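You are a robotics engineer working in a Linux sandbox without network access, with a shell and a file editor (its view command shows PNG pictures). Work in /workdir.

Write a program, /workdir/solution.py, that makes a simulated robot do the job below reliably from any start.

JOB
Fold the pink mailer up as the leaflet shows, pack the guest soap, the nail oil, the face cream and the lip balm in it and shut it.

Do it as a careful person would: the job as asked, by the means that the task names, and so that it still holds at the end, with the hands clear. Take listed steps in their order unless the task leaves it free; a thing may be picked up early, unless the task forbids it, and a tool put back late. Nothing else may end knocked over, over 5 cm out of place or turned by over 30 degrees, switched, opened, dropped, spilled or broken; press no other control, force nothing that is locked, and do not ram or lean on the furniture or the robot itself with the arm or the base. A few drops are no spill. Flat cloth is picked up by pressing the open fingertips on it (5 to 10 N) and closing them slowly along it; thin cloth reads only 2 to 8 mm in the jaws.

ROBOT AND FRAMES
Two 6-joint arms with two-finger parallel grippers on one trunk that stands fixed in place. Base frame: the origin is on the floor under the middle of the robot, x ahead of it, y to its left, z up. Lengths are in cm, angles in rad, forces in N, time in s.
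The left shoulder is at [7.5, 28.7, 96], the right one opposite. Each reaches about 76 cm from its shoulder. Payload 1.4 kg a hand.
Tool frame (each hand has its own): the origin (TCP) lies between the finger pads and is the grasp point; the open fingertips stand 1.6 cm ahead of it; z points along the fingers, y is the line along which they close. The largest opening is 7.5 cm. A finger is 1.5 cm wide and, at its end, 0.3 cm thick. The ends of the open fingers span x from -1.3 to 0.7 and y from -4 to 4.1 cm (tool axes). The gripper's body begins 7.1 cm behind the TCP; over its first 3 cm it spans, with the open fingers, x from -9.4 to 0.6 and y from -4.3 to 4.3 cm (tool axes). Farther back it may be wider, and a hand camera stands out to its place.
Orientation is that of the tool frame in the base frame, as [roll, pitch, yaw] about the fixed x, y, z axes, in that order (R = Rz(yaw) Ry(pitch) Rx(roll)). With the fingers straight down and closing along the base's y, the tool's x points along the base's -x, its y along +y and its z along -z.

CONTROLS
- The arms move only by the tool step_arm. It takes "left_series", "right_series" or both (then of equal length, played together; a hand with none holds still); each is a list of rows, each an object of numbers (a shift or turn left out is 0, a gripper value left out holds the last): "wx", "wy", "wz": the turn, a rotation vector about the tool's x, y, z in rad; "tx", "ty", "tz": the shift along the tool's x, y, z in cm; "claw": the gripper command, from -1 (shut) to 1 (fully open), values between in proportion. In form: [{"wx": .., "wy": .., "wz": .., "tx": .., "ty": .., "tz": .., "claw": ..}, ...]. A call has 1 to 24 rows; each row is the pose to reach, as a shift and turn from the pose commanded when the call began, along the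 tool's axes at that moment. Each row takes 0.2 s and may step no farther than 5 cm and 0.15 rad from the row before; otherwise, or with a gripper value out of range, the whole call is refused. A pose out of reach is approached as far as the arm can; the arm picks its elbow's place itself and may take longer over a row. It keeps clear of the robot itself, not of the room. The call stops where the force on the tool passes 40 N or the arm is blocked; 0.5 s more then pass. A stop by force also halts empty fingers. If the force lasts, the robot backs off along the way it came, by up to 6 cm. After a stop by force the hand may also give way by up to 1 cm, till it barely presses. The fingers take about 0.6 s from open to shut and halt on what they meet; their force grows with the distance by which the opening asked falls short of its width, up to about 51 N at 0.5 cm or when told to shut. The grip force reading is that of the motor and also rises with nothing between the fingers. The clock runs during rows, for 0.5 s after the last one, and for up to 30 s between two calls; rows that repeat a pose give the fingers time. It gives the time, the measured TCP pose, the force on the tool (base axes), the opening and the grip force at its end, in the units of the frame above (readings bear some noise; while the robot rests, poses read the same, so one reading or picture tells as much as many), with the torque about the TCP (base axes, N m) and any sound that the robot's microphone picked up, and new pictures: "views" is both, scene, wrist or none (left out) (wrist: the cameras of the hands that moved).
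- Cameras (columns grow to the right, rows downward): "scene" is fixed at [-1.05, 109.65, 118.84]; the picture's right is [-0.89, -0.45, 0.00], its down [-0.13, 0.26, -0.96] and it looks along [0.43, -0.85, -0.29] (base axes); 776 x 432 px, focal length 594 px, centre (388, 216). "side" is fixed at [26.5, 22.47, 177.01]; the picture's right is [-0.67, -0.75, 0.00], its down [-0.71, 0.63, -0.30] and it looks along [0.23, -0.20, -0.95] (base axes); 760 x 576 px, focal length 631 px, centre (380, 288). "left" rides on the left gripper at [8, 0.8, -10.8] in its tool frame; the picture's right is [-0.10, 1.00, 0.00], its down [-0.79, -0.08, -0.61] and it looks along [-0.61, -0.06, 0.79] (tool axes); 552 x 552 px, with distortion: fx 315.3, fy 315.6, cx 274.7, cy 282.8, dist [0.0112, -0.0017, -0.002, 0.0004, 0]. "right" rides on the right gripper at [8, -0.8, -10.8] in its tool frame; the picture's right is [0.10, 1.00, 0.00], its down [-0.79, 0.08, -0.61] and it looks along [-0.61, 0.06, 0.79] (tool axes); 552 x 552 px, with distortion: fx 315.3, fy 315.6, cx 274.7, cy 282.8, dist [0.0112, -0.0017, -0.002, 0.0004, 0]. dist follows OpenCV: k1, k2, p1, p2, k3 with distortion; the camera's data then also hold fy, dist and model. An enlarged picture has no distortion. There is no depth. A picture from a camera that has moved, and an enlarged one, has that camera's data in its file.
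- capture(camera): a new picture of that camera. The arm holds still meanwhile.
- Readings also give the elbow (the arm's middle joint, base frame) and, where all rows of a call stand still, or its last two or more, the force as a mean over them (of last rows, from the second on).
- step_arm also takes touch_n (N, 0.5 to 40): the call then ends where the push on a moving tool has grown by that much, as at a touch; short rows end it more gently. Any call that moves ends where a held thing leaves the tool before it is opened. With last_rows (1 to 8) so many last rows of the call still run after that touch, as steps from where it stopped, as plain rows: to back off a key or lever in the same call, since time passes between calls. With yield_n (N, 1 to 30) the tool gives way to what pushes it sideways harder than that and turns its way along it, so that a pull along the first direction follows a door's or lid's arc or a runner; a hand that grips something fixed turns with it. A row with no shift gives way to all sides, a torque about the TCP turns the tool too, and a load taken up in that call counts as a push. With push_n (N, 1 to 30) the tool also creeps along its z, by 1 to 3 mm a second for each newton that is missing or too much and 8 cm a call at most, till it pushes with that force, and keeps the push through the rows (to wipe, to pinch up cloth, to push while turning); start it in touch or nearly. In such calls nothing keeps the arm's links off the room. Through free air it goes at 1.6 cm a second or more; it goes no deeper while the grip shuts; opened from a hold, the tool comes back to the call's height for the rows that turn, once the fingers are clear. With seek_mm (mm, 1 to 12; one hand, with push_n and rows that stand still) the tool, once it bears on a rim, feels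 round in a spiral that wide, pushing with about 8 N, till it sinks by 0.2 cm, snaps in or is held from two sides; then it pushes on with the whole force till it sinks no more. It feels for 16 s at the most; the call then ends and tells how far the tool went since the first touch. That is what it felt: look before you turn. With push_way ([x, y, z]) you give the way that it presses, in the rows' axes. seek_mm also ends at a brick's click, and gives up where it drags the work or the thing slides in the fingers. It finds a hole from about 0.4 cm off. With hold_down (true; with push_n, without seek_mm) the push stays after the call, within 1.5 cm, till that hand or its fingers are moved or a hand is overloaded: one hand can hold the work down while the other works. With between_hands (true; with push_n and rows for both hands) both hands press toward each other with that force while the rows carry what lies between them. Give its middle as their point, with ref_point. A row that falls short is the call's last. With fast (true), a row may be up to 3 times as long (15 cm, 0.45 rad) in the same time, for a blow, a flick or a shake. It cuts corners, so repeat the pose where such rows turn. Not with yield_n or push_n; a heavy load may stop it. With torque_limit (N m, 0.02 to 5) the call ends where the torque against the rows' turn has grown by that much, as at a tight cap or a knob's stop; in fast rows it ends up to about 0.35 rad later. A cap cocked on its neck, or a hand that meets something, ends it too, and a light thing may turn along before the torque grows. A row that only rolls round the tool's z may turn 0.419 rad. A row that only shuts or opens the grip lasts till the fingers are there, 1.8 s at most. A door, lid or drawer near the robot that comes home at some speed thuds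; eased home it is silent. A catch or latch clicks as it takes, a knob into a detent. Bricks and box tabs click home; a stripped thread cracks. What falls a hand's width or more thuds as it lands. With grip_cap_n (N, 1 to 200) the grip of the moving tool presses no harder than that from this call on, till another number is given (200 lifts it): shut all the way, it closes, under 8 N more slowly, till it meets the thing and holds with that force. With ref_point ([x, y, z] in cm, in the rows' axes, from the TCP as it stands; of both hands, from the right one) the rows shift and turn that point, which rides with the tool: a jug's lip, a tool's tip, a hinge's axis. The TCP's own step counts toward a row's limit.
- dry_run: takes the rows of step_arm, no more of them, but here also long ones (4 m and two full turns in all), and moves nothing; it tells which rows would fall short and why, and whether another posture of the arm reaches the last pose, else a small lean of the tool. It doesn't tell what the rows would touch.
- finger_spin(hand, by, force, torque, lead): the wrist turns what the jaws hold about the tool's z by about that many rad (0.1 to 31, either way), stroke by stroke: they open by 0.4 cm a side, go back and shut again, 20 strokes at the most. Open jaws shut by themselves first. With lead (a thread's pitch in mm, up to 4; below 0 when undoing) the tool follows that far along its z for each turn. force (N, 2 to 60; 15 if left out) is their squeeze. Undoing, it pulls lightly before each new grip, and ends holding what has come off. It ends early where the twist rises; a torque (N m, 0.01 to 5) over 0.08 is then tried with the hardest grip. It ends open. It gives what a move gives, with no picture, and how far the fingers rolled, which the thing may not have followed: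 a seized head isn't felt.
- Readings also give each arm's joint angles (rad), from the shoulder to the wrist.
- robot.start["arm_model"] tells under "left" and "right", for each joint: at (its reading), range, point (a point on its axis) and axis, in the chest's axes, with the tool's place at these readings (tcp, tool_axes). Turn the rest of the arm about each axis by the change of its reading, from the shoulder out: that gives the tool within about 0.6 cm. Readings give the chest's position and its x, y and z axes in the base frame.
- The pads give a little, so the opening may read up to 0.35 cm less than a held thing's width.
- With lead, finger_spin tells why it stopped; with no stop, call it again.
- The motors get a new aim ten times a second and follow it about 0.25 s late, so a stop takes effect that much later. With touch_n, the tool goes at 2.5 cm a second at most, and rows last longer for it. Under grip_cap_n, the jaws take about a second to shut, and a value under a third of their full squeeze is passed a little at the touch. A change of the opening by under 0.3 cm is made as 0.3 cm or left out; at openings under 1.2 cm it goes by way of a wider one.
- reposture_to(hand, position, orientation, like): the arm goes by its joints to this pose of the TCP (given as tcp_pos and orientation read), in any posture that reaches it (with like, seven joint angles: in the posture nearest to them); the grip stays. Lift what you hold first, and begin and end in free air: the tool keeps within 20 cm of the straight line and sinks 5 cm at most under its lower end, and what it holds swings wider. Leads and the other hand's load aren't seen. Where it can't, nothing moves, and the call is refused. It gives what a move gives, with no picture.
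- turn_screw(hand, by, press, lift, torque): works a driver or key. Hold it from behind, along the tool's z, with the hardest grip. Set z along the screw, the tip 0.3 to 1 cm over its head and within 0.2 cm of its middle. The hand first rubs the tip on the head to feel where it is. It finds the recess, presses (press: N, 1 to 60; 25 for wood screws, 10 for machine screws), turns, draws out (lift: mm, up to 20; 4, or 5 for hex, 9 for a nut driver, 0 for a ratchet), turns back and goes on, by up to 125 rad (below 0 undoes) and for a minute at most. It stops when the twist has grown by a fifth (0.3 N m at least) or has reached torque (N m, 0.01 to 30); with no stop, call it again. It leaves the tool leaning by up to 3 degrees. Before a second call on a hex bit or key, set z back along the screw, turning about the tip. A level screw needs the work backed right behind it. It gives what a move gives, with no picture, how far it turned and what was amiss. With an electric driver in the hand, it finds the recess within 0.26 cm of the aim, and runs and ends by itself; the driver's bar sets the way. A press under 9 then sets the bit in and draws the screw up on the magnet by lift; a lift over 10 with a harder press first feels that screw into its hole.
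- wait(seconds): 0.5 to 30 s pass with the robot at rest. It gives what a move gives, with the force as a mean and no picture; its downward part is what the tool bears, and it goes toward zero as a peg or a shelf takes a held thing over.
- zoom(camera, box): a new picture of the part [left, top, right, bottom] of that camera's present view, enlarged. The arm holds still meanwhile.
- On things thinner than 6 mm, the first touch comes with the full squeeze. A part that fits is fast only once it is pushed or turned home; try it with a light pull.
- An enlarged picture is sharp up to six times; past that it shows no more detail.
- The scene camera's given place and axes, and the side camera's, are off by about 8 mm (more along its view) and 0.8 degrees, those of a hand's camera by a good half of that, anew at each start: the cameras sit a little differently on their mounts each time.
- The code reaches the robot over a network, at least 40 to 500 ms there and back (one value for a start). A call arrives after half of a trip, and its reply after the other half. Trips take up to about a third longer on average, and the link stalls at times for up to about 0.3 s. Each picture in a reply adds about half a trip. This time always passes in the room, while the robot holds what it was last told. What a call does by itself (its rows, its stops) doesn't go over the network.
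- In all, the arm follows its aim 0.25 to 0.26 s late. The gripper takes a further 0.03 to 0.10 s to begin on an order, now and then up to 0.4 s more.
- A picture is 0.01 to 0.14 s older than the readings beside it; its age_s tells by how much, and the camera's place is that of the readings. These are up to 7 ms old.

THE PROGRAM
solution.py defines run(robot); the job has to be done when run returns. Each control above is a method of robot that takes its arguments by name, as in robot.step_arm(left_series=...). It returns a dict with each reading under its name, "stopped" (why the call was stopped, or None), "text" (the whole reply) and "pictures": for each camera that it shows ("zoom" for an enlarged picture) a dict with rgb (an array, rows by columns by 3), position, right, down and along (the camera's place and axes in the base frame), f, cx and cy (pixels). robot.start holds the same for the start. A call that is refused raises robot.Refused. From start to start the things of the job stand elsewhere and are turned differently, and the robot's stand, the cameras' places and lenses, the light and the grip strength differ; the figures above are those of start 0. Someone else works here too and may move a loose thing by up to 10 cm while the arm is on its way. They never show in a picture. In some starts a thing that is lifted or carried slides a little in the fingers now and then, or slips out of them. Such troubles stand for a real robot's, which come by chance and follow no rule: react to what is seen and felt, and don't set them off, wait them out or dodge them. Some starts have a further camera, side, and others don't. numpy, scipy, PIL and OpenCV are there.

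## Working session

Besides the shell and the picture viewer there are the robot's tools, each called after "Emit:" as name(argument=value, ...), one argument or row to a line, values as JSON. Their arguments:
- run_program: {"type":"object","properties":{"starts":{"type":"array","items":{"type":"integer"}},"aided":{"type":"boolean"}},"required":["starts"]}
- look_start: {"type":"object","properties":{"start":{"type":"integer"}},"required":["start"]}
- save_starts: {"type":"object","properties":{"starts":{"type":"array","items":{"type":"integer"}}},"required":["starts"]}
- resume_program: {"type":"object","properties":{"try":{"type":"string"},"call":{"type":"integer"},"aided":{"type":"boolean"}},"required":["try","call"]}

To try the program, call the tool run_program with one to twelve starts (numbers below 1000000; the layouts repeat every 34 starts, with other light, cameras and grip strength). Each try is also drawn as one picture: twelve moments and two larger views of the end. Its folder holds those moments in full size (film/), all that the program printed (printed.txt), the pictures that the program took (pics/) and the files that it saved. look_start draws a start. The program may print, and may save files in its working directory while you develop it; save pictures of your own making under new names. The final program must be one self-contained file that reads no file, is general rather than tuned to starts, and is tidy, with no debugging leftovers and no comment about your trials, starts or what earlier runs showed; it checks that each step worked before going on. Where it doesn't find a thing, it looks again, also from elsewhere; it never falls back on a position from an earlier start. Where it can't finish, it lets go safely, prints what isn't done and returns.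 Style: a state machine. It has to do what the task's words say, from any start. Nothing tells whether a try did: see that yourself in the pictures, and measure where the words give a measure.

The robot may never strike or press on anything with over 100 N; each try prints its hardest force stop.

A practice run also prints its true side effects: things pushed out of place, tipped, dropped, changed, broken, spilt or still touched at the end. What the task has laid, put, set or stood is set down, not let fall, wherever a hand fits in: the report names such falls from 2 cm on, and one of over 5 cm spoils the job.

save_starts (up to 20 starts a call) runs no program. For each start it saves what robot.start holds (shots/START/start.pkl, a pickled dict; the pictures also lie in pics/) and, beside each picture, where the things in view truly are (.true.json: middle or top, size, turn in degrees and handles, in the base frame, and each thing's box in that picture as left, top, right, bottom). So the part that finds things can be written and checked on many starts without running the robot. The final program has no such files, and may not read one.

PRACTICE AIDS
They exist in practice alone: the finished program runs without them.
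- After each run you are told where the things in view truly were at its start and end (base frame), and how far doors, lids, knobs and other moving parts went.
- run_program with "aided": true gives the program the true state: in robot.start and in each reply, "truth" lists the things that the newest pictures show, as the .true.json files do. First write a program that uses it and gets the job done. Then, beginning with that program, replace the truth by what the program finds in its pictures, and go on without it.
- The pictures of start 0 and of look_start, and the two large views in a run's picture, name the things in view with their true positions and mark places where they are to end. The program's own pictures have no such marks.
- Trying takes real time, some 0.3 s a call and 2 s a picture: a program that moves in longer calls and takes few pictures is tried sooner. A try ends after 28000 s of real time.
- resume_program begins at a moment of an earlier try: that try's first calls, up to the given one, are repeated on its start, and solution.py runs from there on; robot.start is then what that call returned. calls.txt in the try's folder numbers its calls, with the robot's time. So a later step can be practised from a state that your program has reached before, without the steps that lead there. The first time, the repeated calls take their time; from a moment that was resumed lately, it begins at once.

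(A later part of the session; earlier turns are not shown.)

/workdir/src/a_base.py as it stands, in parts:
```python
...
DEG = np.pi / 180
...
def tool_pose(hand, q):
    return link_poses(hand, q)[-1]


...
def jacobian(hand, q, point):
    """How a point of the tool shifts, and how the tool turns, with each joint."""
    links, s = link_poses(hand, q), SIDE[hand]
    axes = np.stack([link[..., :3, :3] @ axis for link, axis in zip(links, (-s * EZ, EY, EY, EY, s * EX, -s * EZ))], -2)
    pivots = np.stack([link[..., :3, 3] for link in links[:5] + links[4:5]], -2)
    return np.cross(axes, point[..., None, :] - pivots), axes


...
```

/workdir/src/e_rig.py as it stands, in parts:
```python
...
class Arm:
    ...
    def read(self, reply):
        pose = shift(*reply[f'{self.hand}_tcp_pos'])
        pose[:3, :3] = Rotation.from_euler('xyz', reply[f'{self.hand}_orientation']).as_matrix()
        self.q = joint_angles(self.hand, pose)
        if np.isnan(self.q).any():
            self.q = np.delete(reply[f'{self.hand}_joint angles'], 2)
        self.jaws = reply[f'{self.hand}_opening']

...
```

```bash
cd /workdir && R=$(ls -d runs/* | tail -1); cp $R/D.pkl dev/press.pkl; cat > /tmp/k.py <<'EOF'
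exec(open('/workdir/dev/off.py').read())
D=pickle.load(open('/workdir/dev/press.pkl','rb')); X=[];Y=[]
for h,d,told,q,F,T,e in D:
    Jv,Jw=jacobian(h,q,tool_pose(h,q)[:3,3]); t=-(Jv@F/100+Jw@T); X.append(told-q); Y.append(t)
    if len(X)<10 or 18<len(X)<24: print(np.array(d),'at',e,'F',F,'dq',(told-q)/DEG,'tau',t)
X=np.array(X);Y=np.array(Y); K=(X*Y).sum(0)/(X*X).sum(0); print(K,(Y-K*X).std(0))
EOF
python /tmp/k.py
```

```text
[0.  0.  0.6] at [-0.08 -0.01  0.62] F [1.1, 0.2, 0.9] dq [ 0.17  0.89  0.57 -0.94  0.34  0.48] tau [ 0.32  0.64  0.56  0.25 -0.06  0.05]
[ 0.    0.   -1.67] at [ 0.32  0.41 -0.31] F [-0.7, -1.3, 2.2] dq [ 0.17  2.09  0.76 -0.83  0.42  0.46] tau [ 0.29  0.93  0.24 -0.08 -0.03 -0.03]
[ 0.    0.   -3.33] at [ 1.1   1.26 -0.42] F [-2.5, -3.6, 6.1] dq [0.17 3.05 0.23 0.6  0.7  0.08] tau [ 0.5   2.68  0.73 -0.11  0.08 -0.06]
[ 0  0 -5] at [ 2.13  2.62 -0.52] F [-2.0, -0.7, 5.9] dq [ 0.08  3.38  0.9   3.89  1.31 -0.33] tau [-0.58  3.18  1.56  0.5   0.39 -0.19]
[-2  0 -5] at [ 0.68  2.63 -0.48] F [1.5, 1.4, 5.7] dq [ 0.29  1.45  2.12  4.84  0.53 -0.16] tau [ 0.05  3.8   2.74  1.25  0.11 -0.1 ]
[-2 -2 -5] at [ 0.51  0.78 -0.5 ] F [1.3, 1.5, 5.6] dq [-0.26  1.61  1.84  5.06  0.57 -1.41] tau [-0.09  3.64  2.65  1.22  0.19 -0.17]
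[ 1  1 -5] at [ 3.07  3.65 -0.57] F [-2.6, -1.6, 5.7] dq [ 0.11  3.13  1.12  5.09  1.58 -0.51] tau [-0.46  2.99  1.3   0.33  0.33 -0.12]
[0 0 0] at [-0.12  0.39 -0.15] F [2.2, 1.9, -1.1] dq [-0.25 -1.19  0.47  1.52  0.85 -0.5 ] tau [ 0.05  0.    0.63  0.54 -0.01  0.04]
[0 0 3] at [-0.31 -0.03  2.46] F [-0.3, 1.0, -0.8] dq [-0.2  -1.14 -1.11  1.14  0.4  -0.48] tau [-0.56 -0.36 -0.12  0.02  0.16 -0.05]
[0.  0.  0.6] at [ 0.   -0.11  0.59] F [0.5, -0.1, 1.0] dq [ 0.12  0.69  0.56 -0.61  0.46  0.32] tau [-0.01  0.47  0.38  0.1  -0.02  0.04]
[ 0.    0.   -0.67] at [ 0.01 -0.09 -0.19] F [0.0, 0.7, 4.3] dq [ 0.14  1.42  0.55 -1.2   0.44  0.35] tau [ 0.29  1.54  0.68 -0.18 -0.1   0.  ]
[ 0.    0.   -1.33] at [ 0.02 -0.09 -0.27] F [-0.5, 0.1, 8.9] dq [ 0.18  2.07  0.9  -2.31  0.52  0.44] tau [ 0.01  3.12  1.33 -0.45  0.11 -0.04]
[ 0  0 -2] at [ 0.02 -0.09 -0.32] F [-0.4, 0.6, 9.1] dq [ 0.18  2.89  1.04 -3.26  0.52  0.44] tau [ 0.19  3.13  1.28 -0.53  0.02  0.  ]
[-2  0 -2] at [-0.23 -0.18 -0.28] F [1.8, 1.1, 8.7] dq [ 0.54  1.43  2.08 -0.87 -0.22  0.8 ] tau [ 0.6   3.44  2.13  0.16 -0.2   0.09]
[53.55 61.97 67.57 10.8  10.64  7.83] [0.27 1.06 0.35 0.35 0.17 0.06]
```

```bash
cd /workdir && sed -i 's/if len(X)<10 or 18<len(X)<24/if 9<len(X)<19 or len(X)>23/' /tmp/k.py && python /tmp/k.py | tr -s ' '; grep -i "right.*F\|force" runs/00[789]*/printed.txt | head -5 | cut -c1-200
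```

```text
[0. 0. 0.6] at [-0. -0.12 0.63] F [0.4, 0.3, 0.4] dq [-0.1 0.95 0.35 -0.66 0.56 -0.33] tau [ 0.04 0.22 0.22 0.07 -0.01 -0.03]
[ 0. 0. -1.] at [ 0.09 -0.03 -0.28] F [-0.6, 0.9, 4.7] dq [-0.12 1.71 0.72 -1.53 0.49 -0.37] tau [-0.46 1.96 1.03 -0.02 0.17 -0.07]
[ 0. 0. -2.] at [ 0.06 -0.04 -0.34] F [-1.9, -1.1, 8.9] dq [-0.15 2.86 0.95 -2.95 0.42 -0.39] tau [-0.13 3.24 1.06 -0.62 0.04 -0.06]
[ 0 0 -3] at [ 0.05 -0.03 -0.4 ] F [-2.5, -2.2, 12.9] dq [-0.15 4.05 1.12 -4.32 0.42 -0.4 ] tau [ 0.09 4.71 1.52 -0.89 -0.04 -0.07]
[-2 0 -3] at [-0.16 0.16 -0.35] F [1.6, -1.1, 11.3] dq [ 0.75 1.91 2.27 -2.26 -2.05 0.83] tau [ 0.74 4.84 2.71 0.22 -0.4 0.2 ]
[-2 -2 -3] at [-0.12 -0.15 -0.32] F [0.9, 1.6, 10.0] dq [-0.51 2.02 2.24 0.33 -0.38 -0.44] tau [-0.28 4.54 2.97 0.63 0.05 -0.01]
[ 1 1 -3] at [ 0.13 0.14 -0.4 ] F [-3.2, -3.4, 12.6] dq [ 0.31 3.76 0.35 -6.08 0.12 0.32] tau [ 0.22 4.35 0.95 -1.36 -0.15 0.01]
[0 0 0] at [-0.35 -0.47 -0.19] F [2.4, 1.6, 0.0] dq [-0.22 -1.14 0.53 -0.54 0.05 -0.4 ] tau [ 0.18 0.54 1.03 0.68 -0.04 -0.02]
[0 0 3] at [-0.01 -0.29 2.65] F [-0.3, 0.0, -1.0] dq [-0.1 -1.22 -0.67 0.69 0.11 -0.37] tau [-0.07 -0.42 -0.27 -0.02 0.05 -0.02]
[-2 -2 -2] at [-0.37 -0.77 -0.26] F [0.0, 3.6, 7.8] dq [ 1.19 2.93 0.72 -0.51 -3.23 1.53] tau [ 1.25 2.58 0.9 -0.51 -0.62 0.24]
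[ 1 1 -2] at [ 0.01 -0.17 -0.29] F [-2.8, -2.1, 7.5] dq [-1.32 2.69 -0.08 -3.18 2.94 -1.06] tau [-1.15 2.35 0.51 -0.78 0.59 -0.1 ]
[0 0 0] at [-0.54 0.04 -0.12] F [2.5, -0.5, -0.5] dq [ 0.34 -1.01 0.46 -0.23 1.1 0.48] tau [0.12 0.32 0.88 0.62 0.02 0. ]
[0 0 3] at [-0.23 -0.1 2.67] F [0.9, -0.7, -1.0] dq [ 0.29 -1.4 -0.33 0.44 1.12 0.48] tau [-0.14 -0.16 0.22 0.31 0.11 -0.03]
[0. 0. 0.6] at [0.06 0.04 0.6 ] F [0.6, 0.0, 0.7] dq [-0.26 0.8 0.46 -0.48 -0.66 -0.47] tau [ 0.09 0.37 0.33 0.1 0.06 -0.03]
[ 0. 0. -1.] at [-0.03 -0.01 -0.32] F [-1.3, 0.2, 3.6] dq [-0.11 1.65 0.39 -1.5 -0.05 -0.53] tau [-0.04 0.98 0.03 -0.45 0.33 -0.13]
[ 0. 0. -2.] at [-0.03 -0.18 -0.4 ] F [-2.8, 1.4, 8.3] dq [-0.01 2.33 0.04 -3.53 0.94 -0.55] tau [ 0.12 2.33 0.16 -0.96 0.66 -0.12]
[ 0 0 -3] at [-0.02 -0.17 -0.5 ] F [-3.5, 3.3, 10.9] dq [ 0.48 3.18 0.2 -5.03 2.22 -0.48] tau [ 0.8 3.04 0.2 -1.28 0.61 -0.21]
[-2 0 -3] at [-0.21 -0.21 -0.5 ] F [2.6, 3.3, 9.6] dq [ 1.3 1.96 2.07 -1.68 2.33 -0.41] tau [ 1.47 3.8 2.36 0.17 0.51 -0.13]
[-2 -2 -3] at [-0.6 -2.19 -0.5 ] F [1.9, 2.7, 7.8] dq [ 1.46 2.12 1.4 -1.8 2.48 -0.44] tau [ 1.2 2.96 1.73 0.03 0.4 -0.15]
[ 1 1 -3] at [ 0.15 -0.99 -0.55] F [-3.4, -2.0, 7.8] dq [-1.18 2.22 -0.29 -3.31 6.44 -1.92] tau [-1.15 2.09 -0.09 -1.05 1.22 -0.28]
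[0 0 0] at [-0.73 -0.34 0.06] F [2.9, 1.4, -0.9] dq [ 0.29 -1.42 0.72 -1.02 1.05 0.5 ] tau [ 0.86 0.22 0.88 0.59 -0.27 0.05]
[0 0 3] at [-0.22 -0.39 3.03] F [0.5, 0.3, -0.9] dq [ 0.13 -1.1 -0.44 0.39 0.65 0.26] tau [ 0.16 -0.21 0.05 0.16 -0.11 0.06]
[53.55 61.97 67.57 10.8 10.64 7.83] [0.27 1.06 0.35 0.35 0.17 0.06]
```

```bash
cd /workdir && wc -l src/*.py dev/*.py && ls runs | tail -30
```

```text
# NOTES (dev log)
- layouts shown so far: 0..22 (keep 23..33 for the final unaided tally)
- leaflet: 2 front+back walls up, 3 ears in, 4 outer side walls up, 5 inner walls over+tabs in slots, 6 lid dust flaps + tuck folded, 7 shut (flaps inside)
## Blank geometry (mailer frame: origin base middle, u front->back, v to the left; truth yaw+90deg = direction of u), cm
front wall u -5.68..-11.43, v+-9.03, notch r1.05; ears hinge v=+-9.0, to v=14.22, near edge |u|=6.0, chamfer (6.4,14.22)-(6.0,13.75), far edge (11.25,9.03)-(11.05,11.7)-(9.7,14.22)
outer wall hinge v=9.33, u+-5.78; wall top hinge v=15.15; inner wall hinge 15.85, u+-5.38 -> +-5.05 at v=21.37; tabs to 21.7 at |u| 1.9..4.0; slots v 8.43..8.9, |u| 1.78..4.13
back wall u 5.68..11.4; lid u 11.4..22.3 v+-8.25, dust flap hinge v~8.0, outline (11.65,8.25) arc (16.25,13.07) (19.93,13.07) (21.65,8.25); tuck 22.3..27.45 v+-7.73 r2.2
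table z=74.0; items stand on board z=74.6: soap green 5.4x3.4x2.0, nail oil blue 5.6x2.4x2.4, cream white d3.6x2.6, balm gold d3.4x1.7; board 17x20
./mk.sh dev/eN.py builds an experiment (dev/head,kin,devc); dev/cam.py project/rectify
   195 src/a_base.py
   150 src/b_box.py
   272 src/c_vision.py
    93 src/d_room.py
   186 src/e_rig.py
   189 src/f_strokes.py
   117 src/g_plan.py
   107 src/h_bench.py
    35 dev/armfit.py
    24 dev/armfit2.py
    25 dev/box.py
    19 dev/cam.py
    51 dev/dbg.py
    69 dev/devc.py
    16 dev/e1.py
    12 dev/e2.py
    17 dev/e3.py
    23 dev/e4.py
    25 dev/e5.py
    27 dev/e6.py
    17 dev/e7.py
    32 dev/e8.py
    51 dev/f1.py
     5 dev/f2.py
     8 dev/f3.py
    26 dev/fake.py
    13 dev/head.py
    30 dev/kin.py
    18 dev/off.py
    97 dev/pnp.py
    12 dev/sheet.py
    15 dev/t0.py
     6 dev/t1.py
     6 dev/t2.py
     8 dev/t3.py
    13 dev/tool_starts.py
   112 dev/twin.py
    62 dev/x.py
  2183 total
002_start0
004_start0
005_start0
006_start15
007_start15
008_start15
009_start15
010_start15
011_start12
011_start15
011_start4
012_start12
012_start15
012_start18
012_start20
012_start4
012_start5
013_start15
013_start4
013_start7
014_start4
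015_start4
016_start4
017_start4
018_start4
```

```bash
cd /workdir && cat src/a_base.py src/b_box.py
```

```text
"""Folds the pink mailer, packs the four things in it and shuts it.

Lengths are in cm. A pose is a 4x4 matrix. The mailer's own frame has its origin in the middle
of its base, u from the front wall to the back wall, v to the left and z up from the table.
"""
import contextlib
import itertools

import cv2
import numpy as np
from scipy import ndimage
from scipy.spatial import ConvexHull
from scipy.spatial.distance import cdist
from scipy.spatial.transform import Rotation

# ---------------------------------------------------------------- geometry

EX, EY, EZ = np.eye(3)
DEG = np.pi / 180
TABLE = 74.0


def shift(x=0.0, y=0.0, z=0.0):
    """The pose (or stack of poses) of a pure shift."""
    x, y, z = np.broadcast_arrays(x, y, z)
    pose = np.tile(np.eye(4), x.shape + (1, 1))
    pose[..., 0, 3], pose[..., 1, 3], pose[..., 2, 3] = x, y, z
    return pose


def turn(axis, angle):
    """The pose (or stack of poses) of a turn about a unit axis through the origin."""
    x, y, z = axis
    cross = np.array([[0, -z, y, 0], [z, 0, -x, 0], [-y, x, 0, 0], [0, 0, 0, 0]], float)
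    angle = np.asarray(angle, float)[..., None, None]
    return np.eye(4) + np.sin(angle) * cross + (1 - np.cos(angle)) * (cross @ cross)


def nudge(six):
    """The pose of a shift and a rotation vector."""
    pose = shift(*six[:3])
    pose[:3, :3] = Rotation.from_rotvec(six[3:]).as_matrix()
    return pose


def as_six(pose):
    """The shift and rotation vector of a pose (or stack of poses)."""
    return np.concatenate([pose[..., :3, 3], Rotation.from_matrix(pose[..., :3, :3]).as_rotvec()], -1)


def apply(pose, points):
    return points @ np.swapaxes(pose[..., :3, :3], -1, -2) + pose[..., None, :3, 3]


def unit(vectors):
    return vectors / (np.linalg.norm(vectors, axis=-1, keepdims=True) + 1e-12)


def wrap(angle):
    return (angle + np.pi) % (2 * np.pi) - np.pi


def on_table(place):
    """The pose of a place (x, y, yaw) on the table."""
    place = np.asarray(place, float)
    return shift(place[..., 0], place[..., 1], TABLE) @ turn(EZ, place[..., 2])


inv = np.linalg.inv
DOWN = turn(EY, np.pi)


class Trouble(Exception):
    """A step could not be carried out."""


# ---------------------------------------------------------------- the arms

SIDE = {'left': 1.0, 'right': -1.0}
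OTHER = {'left': 'right', 'right': 'left'}
JOINT_LOW = np.array([-2.583, -1.536, 0.42, -1.536, 0.2, -2.059])
JOINT_HIGH = np.array([3.019, 2.059, 2.75, 1.536, 2.94, 2.059])
UPPER_ARM, FOREARM, FOREARM_RISE, WRIST_LINK = 26.4, 24.5, 6.0, 7.4
WRIST_TO_TCP = np.array([4.4, 0.0, 16.63])
TIP = 1.6
WIDE = 7.5


def link_poses(hand, q):
    """The poses of the six links at joint angles q; the last is the tool's."""
    s = SIDE[hand]
    q = np.moveaxis(np.asarray(q, float), -1, 0)
    steps = (shift(6, 30 * s, 96) @ turn(EZ, -s * q[0]),
             shift(2) @ turn(EY, q[1]),
             shift(z=UPPER_ARM) @ turn(EY, q[2] - np.pi / 2),
             shift(FOREARM, 0, FOREARM_RISE) @ turn(EY, q[3] - np.pi / 2),
             shift(z=-WRIST_LINK) @ turn(EX, s * (q[4] - np.pi / 2)),
             turn(EZ, s * q[5]) @ DOWN @ shift(*WRIST_TO_TCP))
    return list(itertools.accumulate(steps, np.matmul))


def tool_pose(hand, q):
    return link_poses(hand, q)[-1]


def joint_angles(hand, pose):
    """Inverse kinematics; NaN where the pose is too far away."""
    s = SIDE[hand]
    wrist = (pose @ shift(*-WRIST_TO_TCP))[..., :3, 3] - [6, 30 * s, 96]
    bearing = np.arctan2(wrist[..., 1], wrist[..., 0])
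    m = turn(EZ, -bearing) @ pose @ DOWN
    pitch = np.arctan2(m[..., 0, 2], m[..., 2, 2])
    lean = -np.arcsin(np.clip(m[..., 1, 2], -1, 1))
    roll = np.arctan2(m[..., 1, 0], m[..., 1, 1])
    out = np.hypot(wrist[..., 0], wrist[..., 1]) - 2 + WRIST_LINK * np.sin(pitch)
    up = wrist[..., 2] + WRIST_LINK * np.cos(pitch)
    span, fore = np.hypot(out, up), np.hypot(FOREARM, FOREARM_RISE)
    with np.errstate(invalid='ignore'):
        shoulder = np.arctan2(out, up) - np.arccos((UPPER_ARM**2 + span**2 - fore**2) / (2 * UPPER_ARM * span))
        elbow = np.arccos((span**2 - UPPER_ARM**2 - fore**2) / (2 * UPPER_ARM * fore))
    elbow = elbow + np.arctan2(FOREARM_RISE, FOREARM)
    return np.stack([-s * bearing, shoulder, elbow, pitch - shoulder - elbow + np.pi, s * lean + np.pi / 2, s * roll], -1)


def joint_room(q):
    """How far (rad) the joints are from their nearest limit."""
    return np.nan_to_num(np.minimum(q - JOINT_LOW, JOINT_HIGH - q), nan=-9.0).min(-1)


def ease(q, elbow=0.85):
    """Like joint_room, but a stretched arm, which is less exact, counts as a limit too."""
    return np.fmin(joint_room(q), q[..., 2] - elbow)


def gravity_torques(hand, q):
    """The torques (N m) that the arm's weight puts on its joints."""
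    links = link_poses(hand, q)
    at = [link[..., :3, 3] for link in links]
    masses = ((1, (at[1] + at[2]) / 2, 1.24), (2, (at[2] + at[3]) / 2, 0.85), (3, (at[3] + at[4]) / 2, 0.46),
              (4, at[4], 0.35), (4, at[4] + 6 * links[5][..., :3, 2], 0.7))
    torques = np.zeros(np.shape(q))
    for j in range(1, 5):
        axis = links[j][..., :3, 1] if j < 4 else SIDE[hand] * links[j][..., :3, 0]
        lever = sum(mass * (middle - at[j]) for link, middle, mass in masses if link >= j)
        torques[..., j] = 0.0981 * (lever[..., 0] * axis[..., 1] - lever[..., 1] * axis[..., 0])
    return torques


def jacobian(hand, q, point):
    """How a point of the tool shifts, and how the tool turns, with each joint."""
    links, s = link_poses(hand, q), SIDE[hand]
    axes = np.stack([link[..., :3, :3] @ axis for link, axis in zip(links, (-s * EZ, EY, EY, EY, s * EX, -s * EZ))], -2)
    pivots = np.stack([link[..., :3, 3] for link in links[:5] + links[4:5]], -2)
    return np.cross(axes, point[..., None, :] - pivots), axes


class ArmModel:
    """Where a tool and its camera truly are, given the motors' angles."""

    OFFSET, SAG, PLAY, BACKLASH, FOOT, MOUNT = (slice(k, k + 6) for k in range(0, 36, 6))
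    USUAL = np.r_[np.zeros(6), np.array([0, .05, .05, .35, .35, 0, 0, .05, 0, .1, .22, 0,
                                         -.17, -.04, 0, -.04, -.07, -.03]) * DEG, 0, 0, 0, 0, -DEG, 0, np.zeros(6)]
    SPREAD = np.r_[np.array([.4, .7, .7, 2.5, 2, 2, .001, .04, .05, .15, .15, .001, .001, .05, .03, .1, .1, .001,
                             .08, .04, .03, .05, .06, .06]) * DEG,
                   1, .4, .8, .6 * DEG, .6 * DEG, .3 * DEG, .6, .6, .6, .4 * DEG, .4 * DEG, .5 * DEG]

    def __init__(self, hand, camera_mount):
        self.hand = hand
        self.camera_mount = camera_mount
        self.errors = self.USUAL.copy()

    def _foot(self, errors):
        foot = shift(6, 30 * SIDE[self.hand], 90)
        return foot @ nudge(errors[self.FOOT]) @ inv(foot)

    def _bend(self, q, errors):
        load = gravity_torques(self.hand, q)
        return errors[self.OFFSET] + errors[self.SAG] * load + errors[self.PLAY] * np.tanh(load / 0.1)

    def links(self, q, way=0.0, errors=None):
        errors = self.errors if errors is None else errors
        foot = self._foot(errors)
        return [foot @ link for link in link_poses(self.hand, q + self._bend(q, errors) + errors[self.BACKLASH] * way)]

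    def tool(self, q, way=0.0):
        return self.links(q, way)[-1]

    def camera(self, q, way=0.0, errors=None):
        errors = self.errors if errors is None else errors
        return self.links(q, way, errors)[-1] @ self.camera_mount @ nudge(errors[self.MOUNT])

    def joints(self, pose):
        """The motor angles that bring the tool to a true pose."""
        true = joint_angles(self.hand, inv(self._foot(self.errors)) @ pose)
        return true - self._bend(true - self.errors[self.OFFSET], self.errors)


# ---------------------------------------------------------------- the mailer

CARD = 0.2
HALF_DEPTH, HALF_WIDTH = 5.68, 9.33


def _arc(u, v, radius, first, last, count):
    return [(u + radius * np.cos(a), v + radius * np.sin(a)) for a in np.linspace(first, last, count) * DEG]


def _both_halves(half):
    return half + [(u, -v) for u, v in half[::-1] if abs(v) > 1e-6]


def _make_panels():
    """For each panel of the flat blank: its parent, a point and the axis of its crease, and its outline."""
    panels = {
        'base': (None, (0, 0), (1, 0), _both_halves([(-5.68, 9.33), (5.68, 9.33)])),
        'front': ('base', (-5.68, 0), (0, 1),
                  _both_halves([(-5.68, 9.0), (-11.43, 9.0)] + _arc(-11.43, 0, 1.05, 90, 0, 4))),
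        'back': ('base', (5.68, 0), (0, -1), _both_halves([(5.68, 9.0), (11.4, 9.0)])),
        'lid': ('back', (11.4, 0), (0, -1), _both_halves([(11.4, 8.2), (22.3, 8.2)])),
        'tuck': ('lid', (22.3, 0), (0, -1), _both_halves([(22.3, 7.73)] + _arc(25.25, 5.53, 2.2, 90, 0, 5)))}
    ear = [(6.0, 9.0), (6.0, 13.75), (6.4, 14.22), (9.65, 14.22), (11.05, 11.7), (11.25, 9.0)]
    wing = [(11.65, 8.2), (12.1, 9.65), (13.0, 10.85), (14.4, 12.0), (16.25, 13.07), (19.93, 13.07), (21.65, 8.2)]
    for side, s in SIDE.items():
        for name, parent, crease, outline in (
                ('front ear', 'front', 9.0, [(-u, v) for u, v in ear]),
                ('back ear', 'back', 9.0, ear),
                ('outer', 'base', 9.33, [(-5.78, 9.33), (5.78, 9.33), (5.78, 15.15), (-5.78, 15.15)]),
                ('top', f'{side} outer', 15.15, [(-5.38, 15.15), (5.38, 15.15), (5.35, 15.85), (-5.35, 15.85)]),
                ('inner', f'{side} top', 15.85, [(-5.35, 15.85), (5.35, 15.85), (5.05, 21.37), (4.0, 21.37), (3.8, 21.7),
                                                (2.1, 21.7), (1.9, 21.37), (-1.9, 21.37), (-2.1, 21.7), (-3.8, 21.7),
                                                (-4.0, 21.37), (-5.05, 21.37)]),
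                ('wing', 'lid', 8.2, wing)):
            panels[f'{side} {name}'] = (parent, (0, s * crease), (s, 0), [(u, s * v) for u, v in outline])
    return panels


PANELS = _make_panels()
NAMES = list(PANELS)
PARENT = [NAMES.index(p[0]) if p[0] else -1 for p in PANELS.values()]
CREASE_AT = np.array([(*p[1], 0.0) for p in PANELS.values()])
CREASE_AXIS = np.array([(*p[2], 0.0) for p in PANELS.values()])
OUTLINES = [np.array([(u, v, 0.0) for u, v in p[3]]) for p in PANELS.values()]
HULLS = [ConvexHull(outline[:, :2]).equations for outline in OUTLINES]


def _ancestry():
    """[i, j] tells whether panel i moves with the crease of panel j."""
    moves = np.eye(len(NAMES), dtype=bool)
    for i in range(1, len(NAMES)):
        moves[i] |= moves[PARENT[i]]
    return moves


def _panel_chart():
    chart = np.full((1000, 1000), 255, np.uint8)
    for i, outline in enumerate(OUTLINES):
        cv2.fillPoly(chart, [np.round((outline[:, :2] + [15, 25]) * 320).astype(np.int32)], i, shift=4)
    return chart


MOVES_WITH = _ancestry()
PANEL_CHART = _panel_chart()


def panel_at(points):
    """The number of the panel at these points of the flat blank; 255 off it."""
    cell = np.clip(np.nan_to_num((points[..., :2] + [15, 25]) * 20 + 0.5), 0, 999).astype(int)
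    return PANEL_CHART[cell[..., 1], cell[..., 0]]


def _rim_samples(spacing=0.5):
    """Points along all outlines: their panel, place, outward direction, and whether they lie on a cut edge."""
    rows = []
    for i, outline in enumerate(OUTLINES):
        ends = np.roll(outline, -1, 0)
        winding = np.sign(np.cross(outline, ends)[:, 2].sum())
        for a, b in zip(outline, ends):
            count = int(np.linalg.norm(b - a) / spacing)
            outward = winding * np.cross(unit(b - a), EZ)
            rows += [(i, a + (b - a) * (k + 0.5) / count, outward) for k in range(count)]
    panel, point, outward = map(np.array, zip(*rows))
    return panel, point, outward, panel_at(point + 0.12 * outward) == 255


def _face_samples():
    points = np.array([(u, v, 0.0) for u in np.arange(-11.3, 28) for v in np.arange(-21.0, 22)])
    panel = panel_at(points)
    return np.r_[panel[panel != 255], RIM_PANEL[RIM_CUT]], np.r_[points[panel != 255], RIM_POINT[RIM_CUT]]


RIM_PANEL, RIM_POINT, RIM_OUT, RIM_CUT = _rim_samples()
FACE_PANEL, FACE_POINT = _face_samples()


class Mailer:
    """The mailer's place (x, y, yaw) and the angle of each crease; indexing gives the angles in degrees."""

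    def __init__(self, place, angles=None):
        self.place = np.array(place, float)
        self.angles = np.zeros(len(NAMES)) if angles is None else np.array(angles, float)

    def __getitem__(self, name):
        return self.angles[NAMES.index(name)] / DEG

    def changed(self, angles=(), place=None):
        other = Mailer(self.place if place is None else place, self.angles)
        for name, angle in dict(angles).items():
            other.angles[NAMES.index(name)] = angle * DEG
        return other

    @property
    def pose(self):
        return on_table(self.place)

    def frames(self):
        """For each panel, the pose that takes it from the flat blank to where it is."""
        folds = np.tile(np.eye(4), (len(NAMES), 1, 1))
        folds[:, :3, :3] = Rotation.from_rotvec(CREASE_AXIS * self.angles[:, None]).as_matrix()
        folds[:, :3, 3] = CREASE_AT - np.einsum('nij,nj->ni', folds[:, :3, :3], CREASE_AT)
        folds[0] = self.pose @ shift(z=CARD / 2)
        for i in range(1, len(NAMES)):
            folds[i] = folds[PARENT[i]] @ folds[i]
        return folds

    def points(self):
        """Points all over the card."""
        return apply(self.frames()[FACE_PANEL], FACE_POINT[:, None])[:, 0]

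    def distance(self, points, panels=NAMES):
        """How far points are from the card."""
        flat = np.ascontiguousarray(points.reshape(-1, 3).T, np.float32)
        nearest = np.full(flat.shape[1], np.inf, np.float32)
        for name, back, hull in zip(NAMES, inv(self.frames()), HULLS):
            if name in panels:
                planes = np.r_[back[2:3], hull @ back[[0, 1, 3]]].astype(np.float32)
                beyond = planes[:, :3] @ flat + planes[:, 3:]
                nearest = np.minimum(nearest, beyond[0]**2 + np.maximum(beyond[1:].max(0), 0)**2)
        return np.sqrt(nearest).reshape(points.shape[:-1]) - CARD / 2

    def by_crease(self, name, along, radius, angle=None, behind=0.0):
        """A point of the mailer's frame on a panel folded to an angle, or so far behind its outer face."""
        i = NAMES.index(name)
        shape = self if angle is None else self.changed({name: angle})
        flat = CREASE_AT[i] + np.multiply.outer(along, np.abs(CREASE_AXIS[i])) + radius * np.cross(EZ, CREASE_AXIS[i])
        return apply(inv(self.pose) @ shape.frames()[i], np.atleast_2d(flat - (behind + CARD / 2) * EZ))
```

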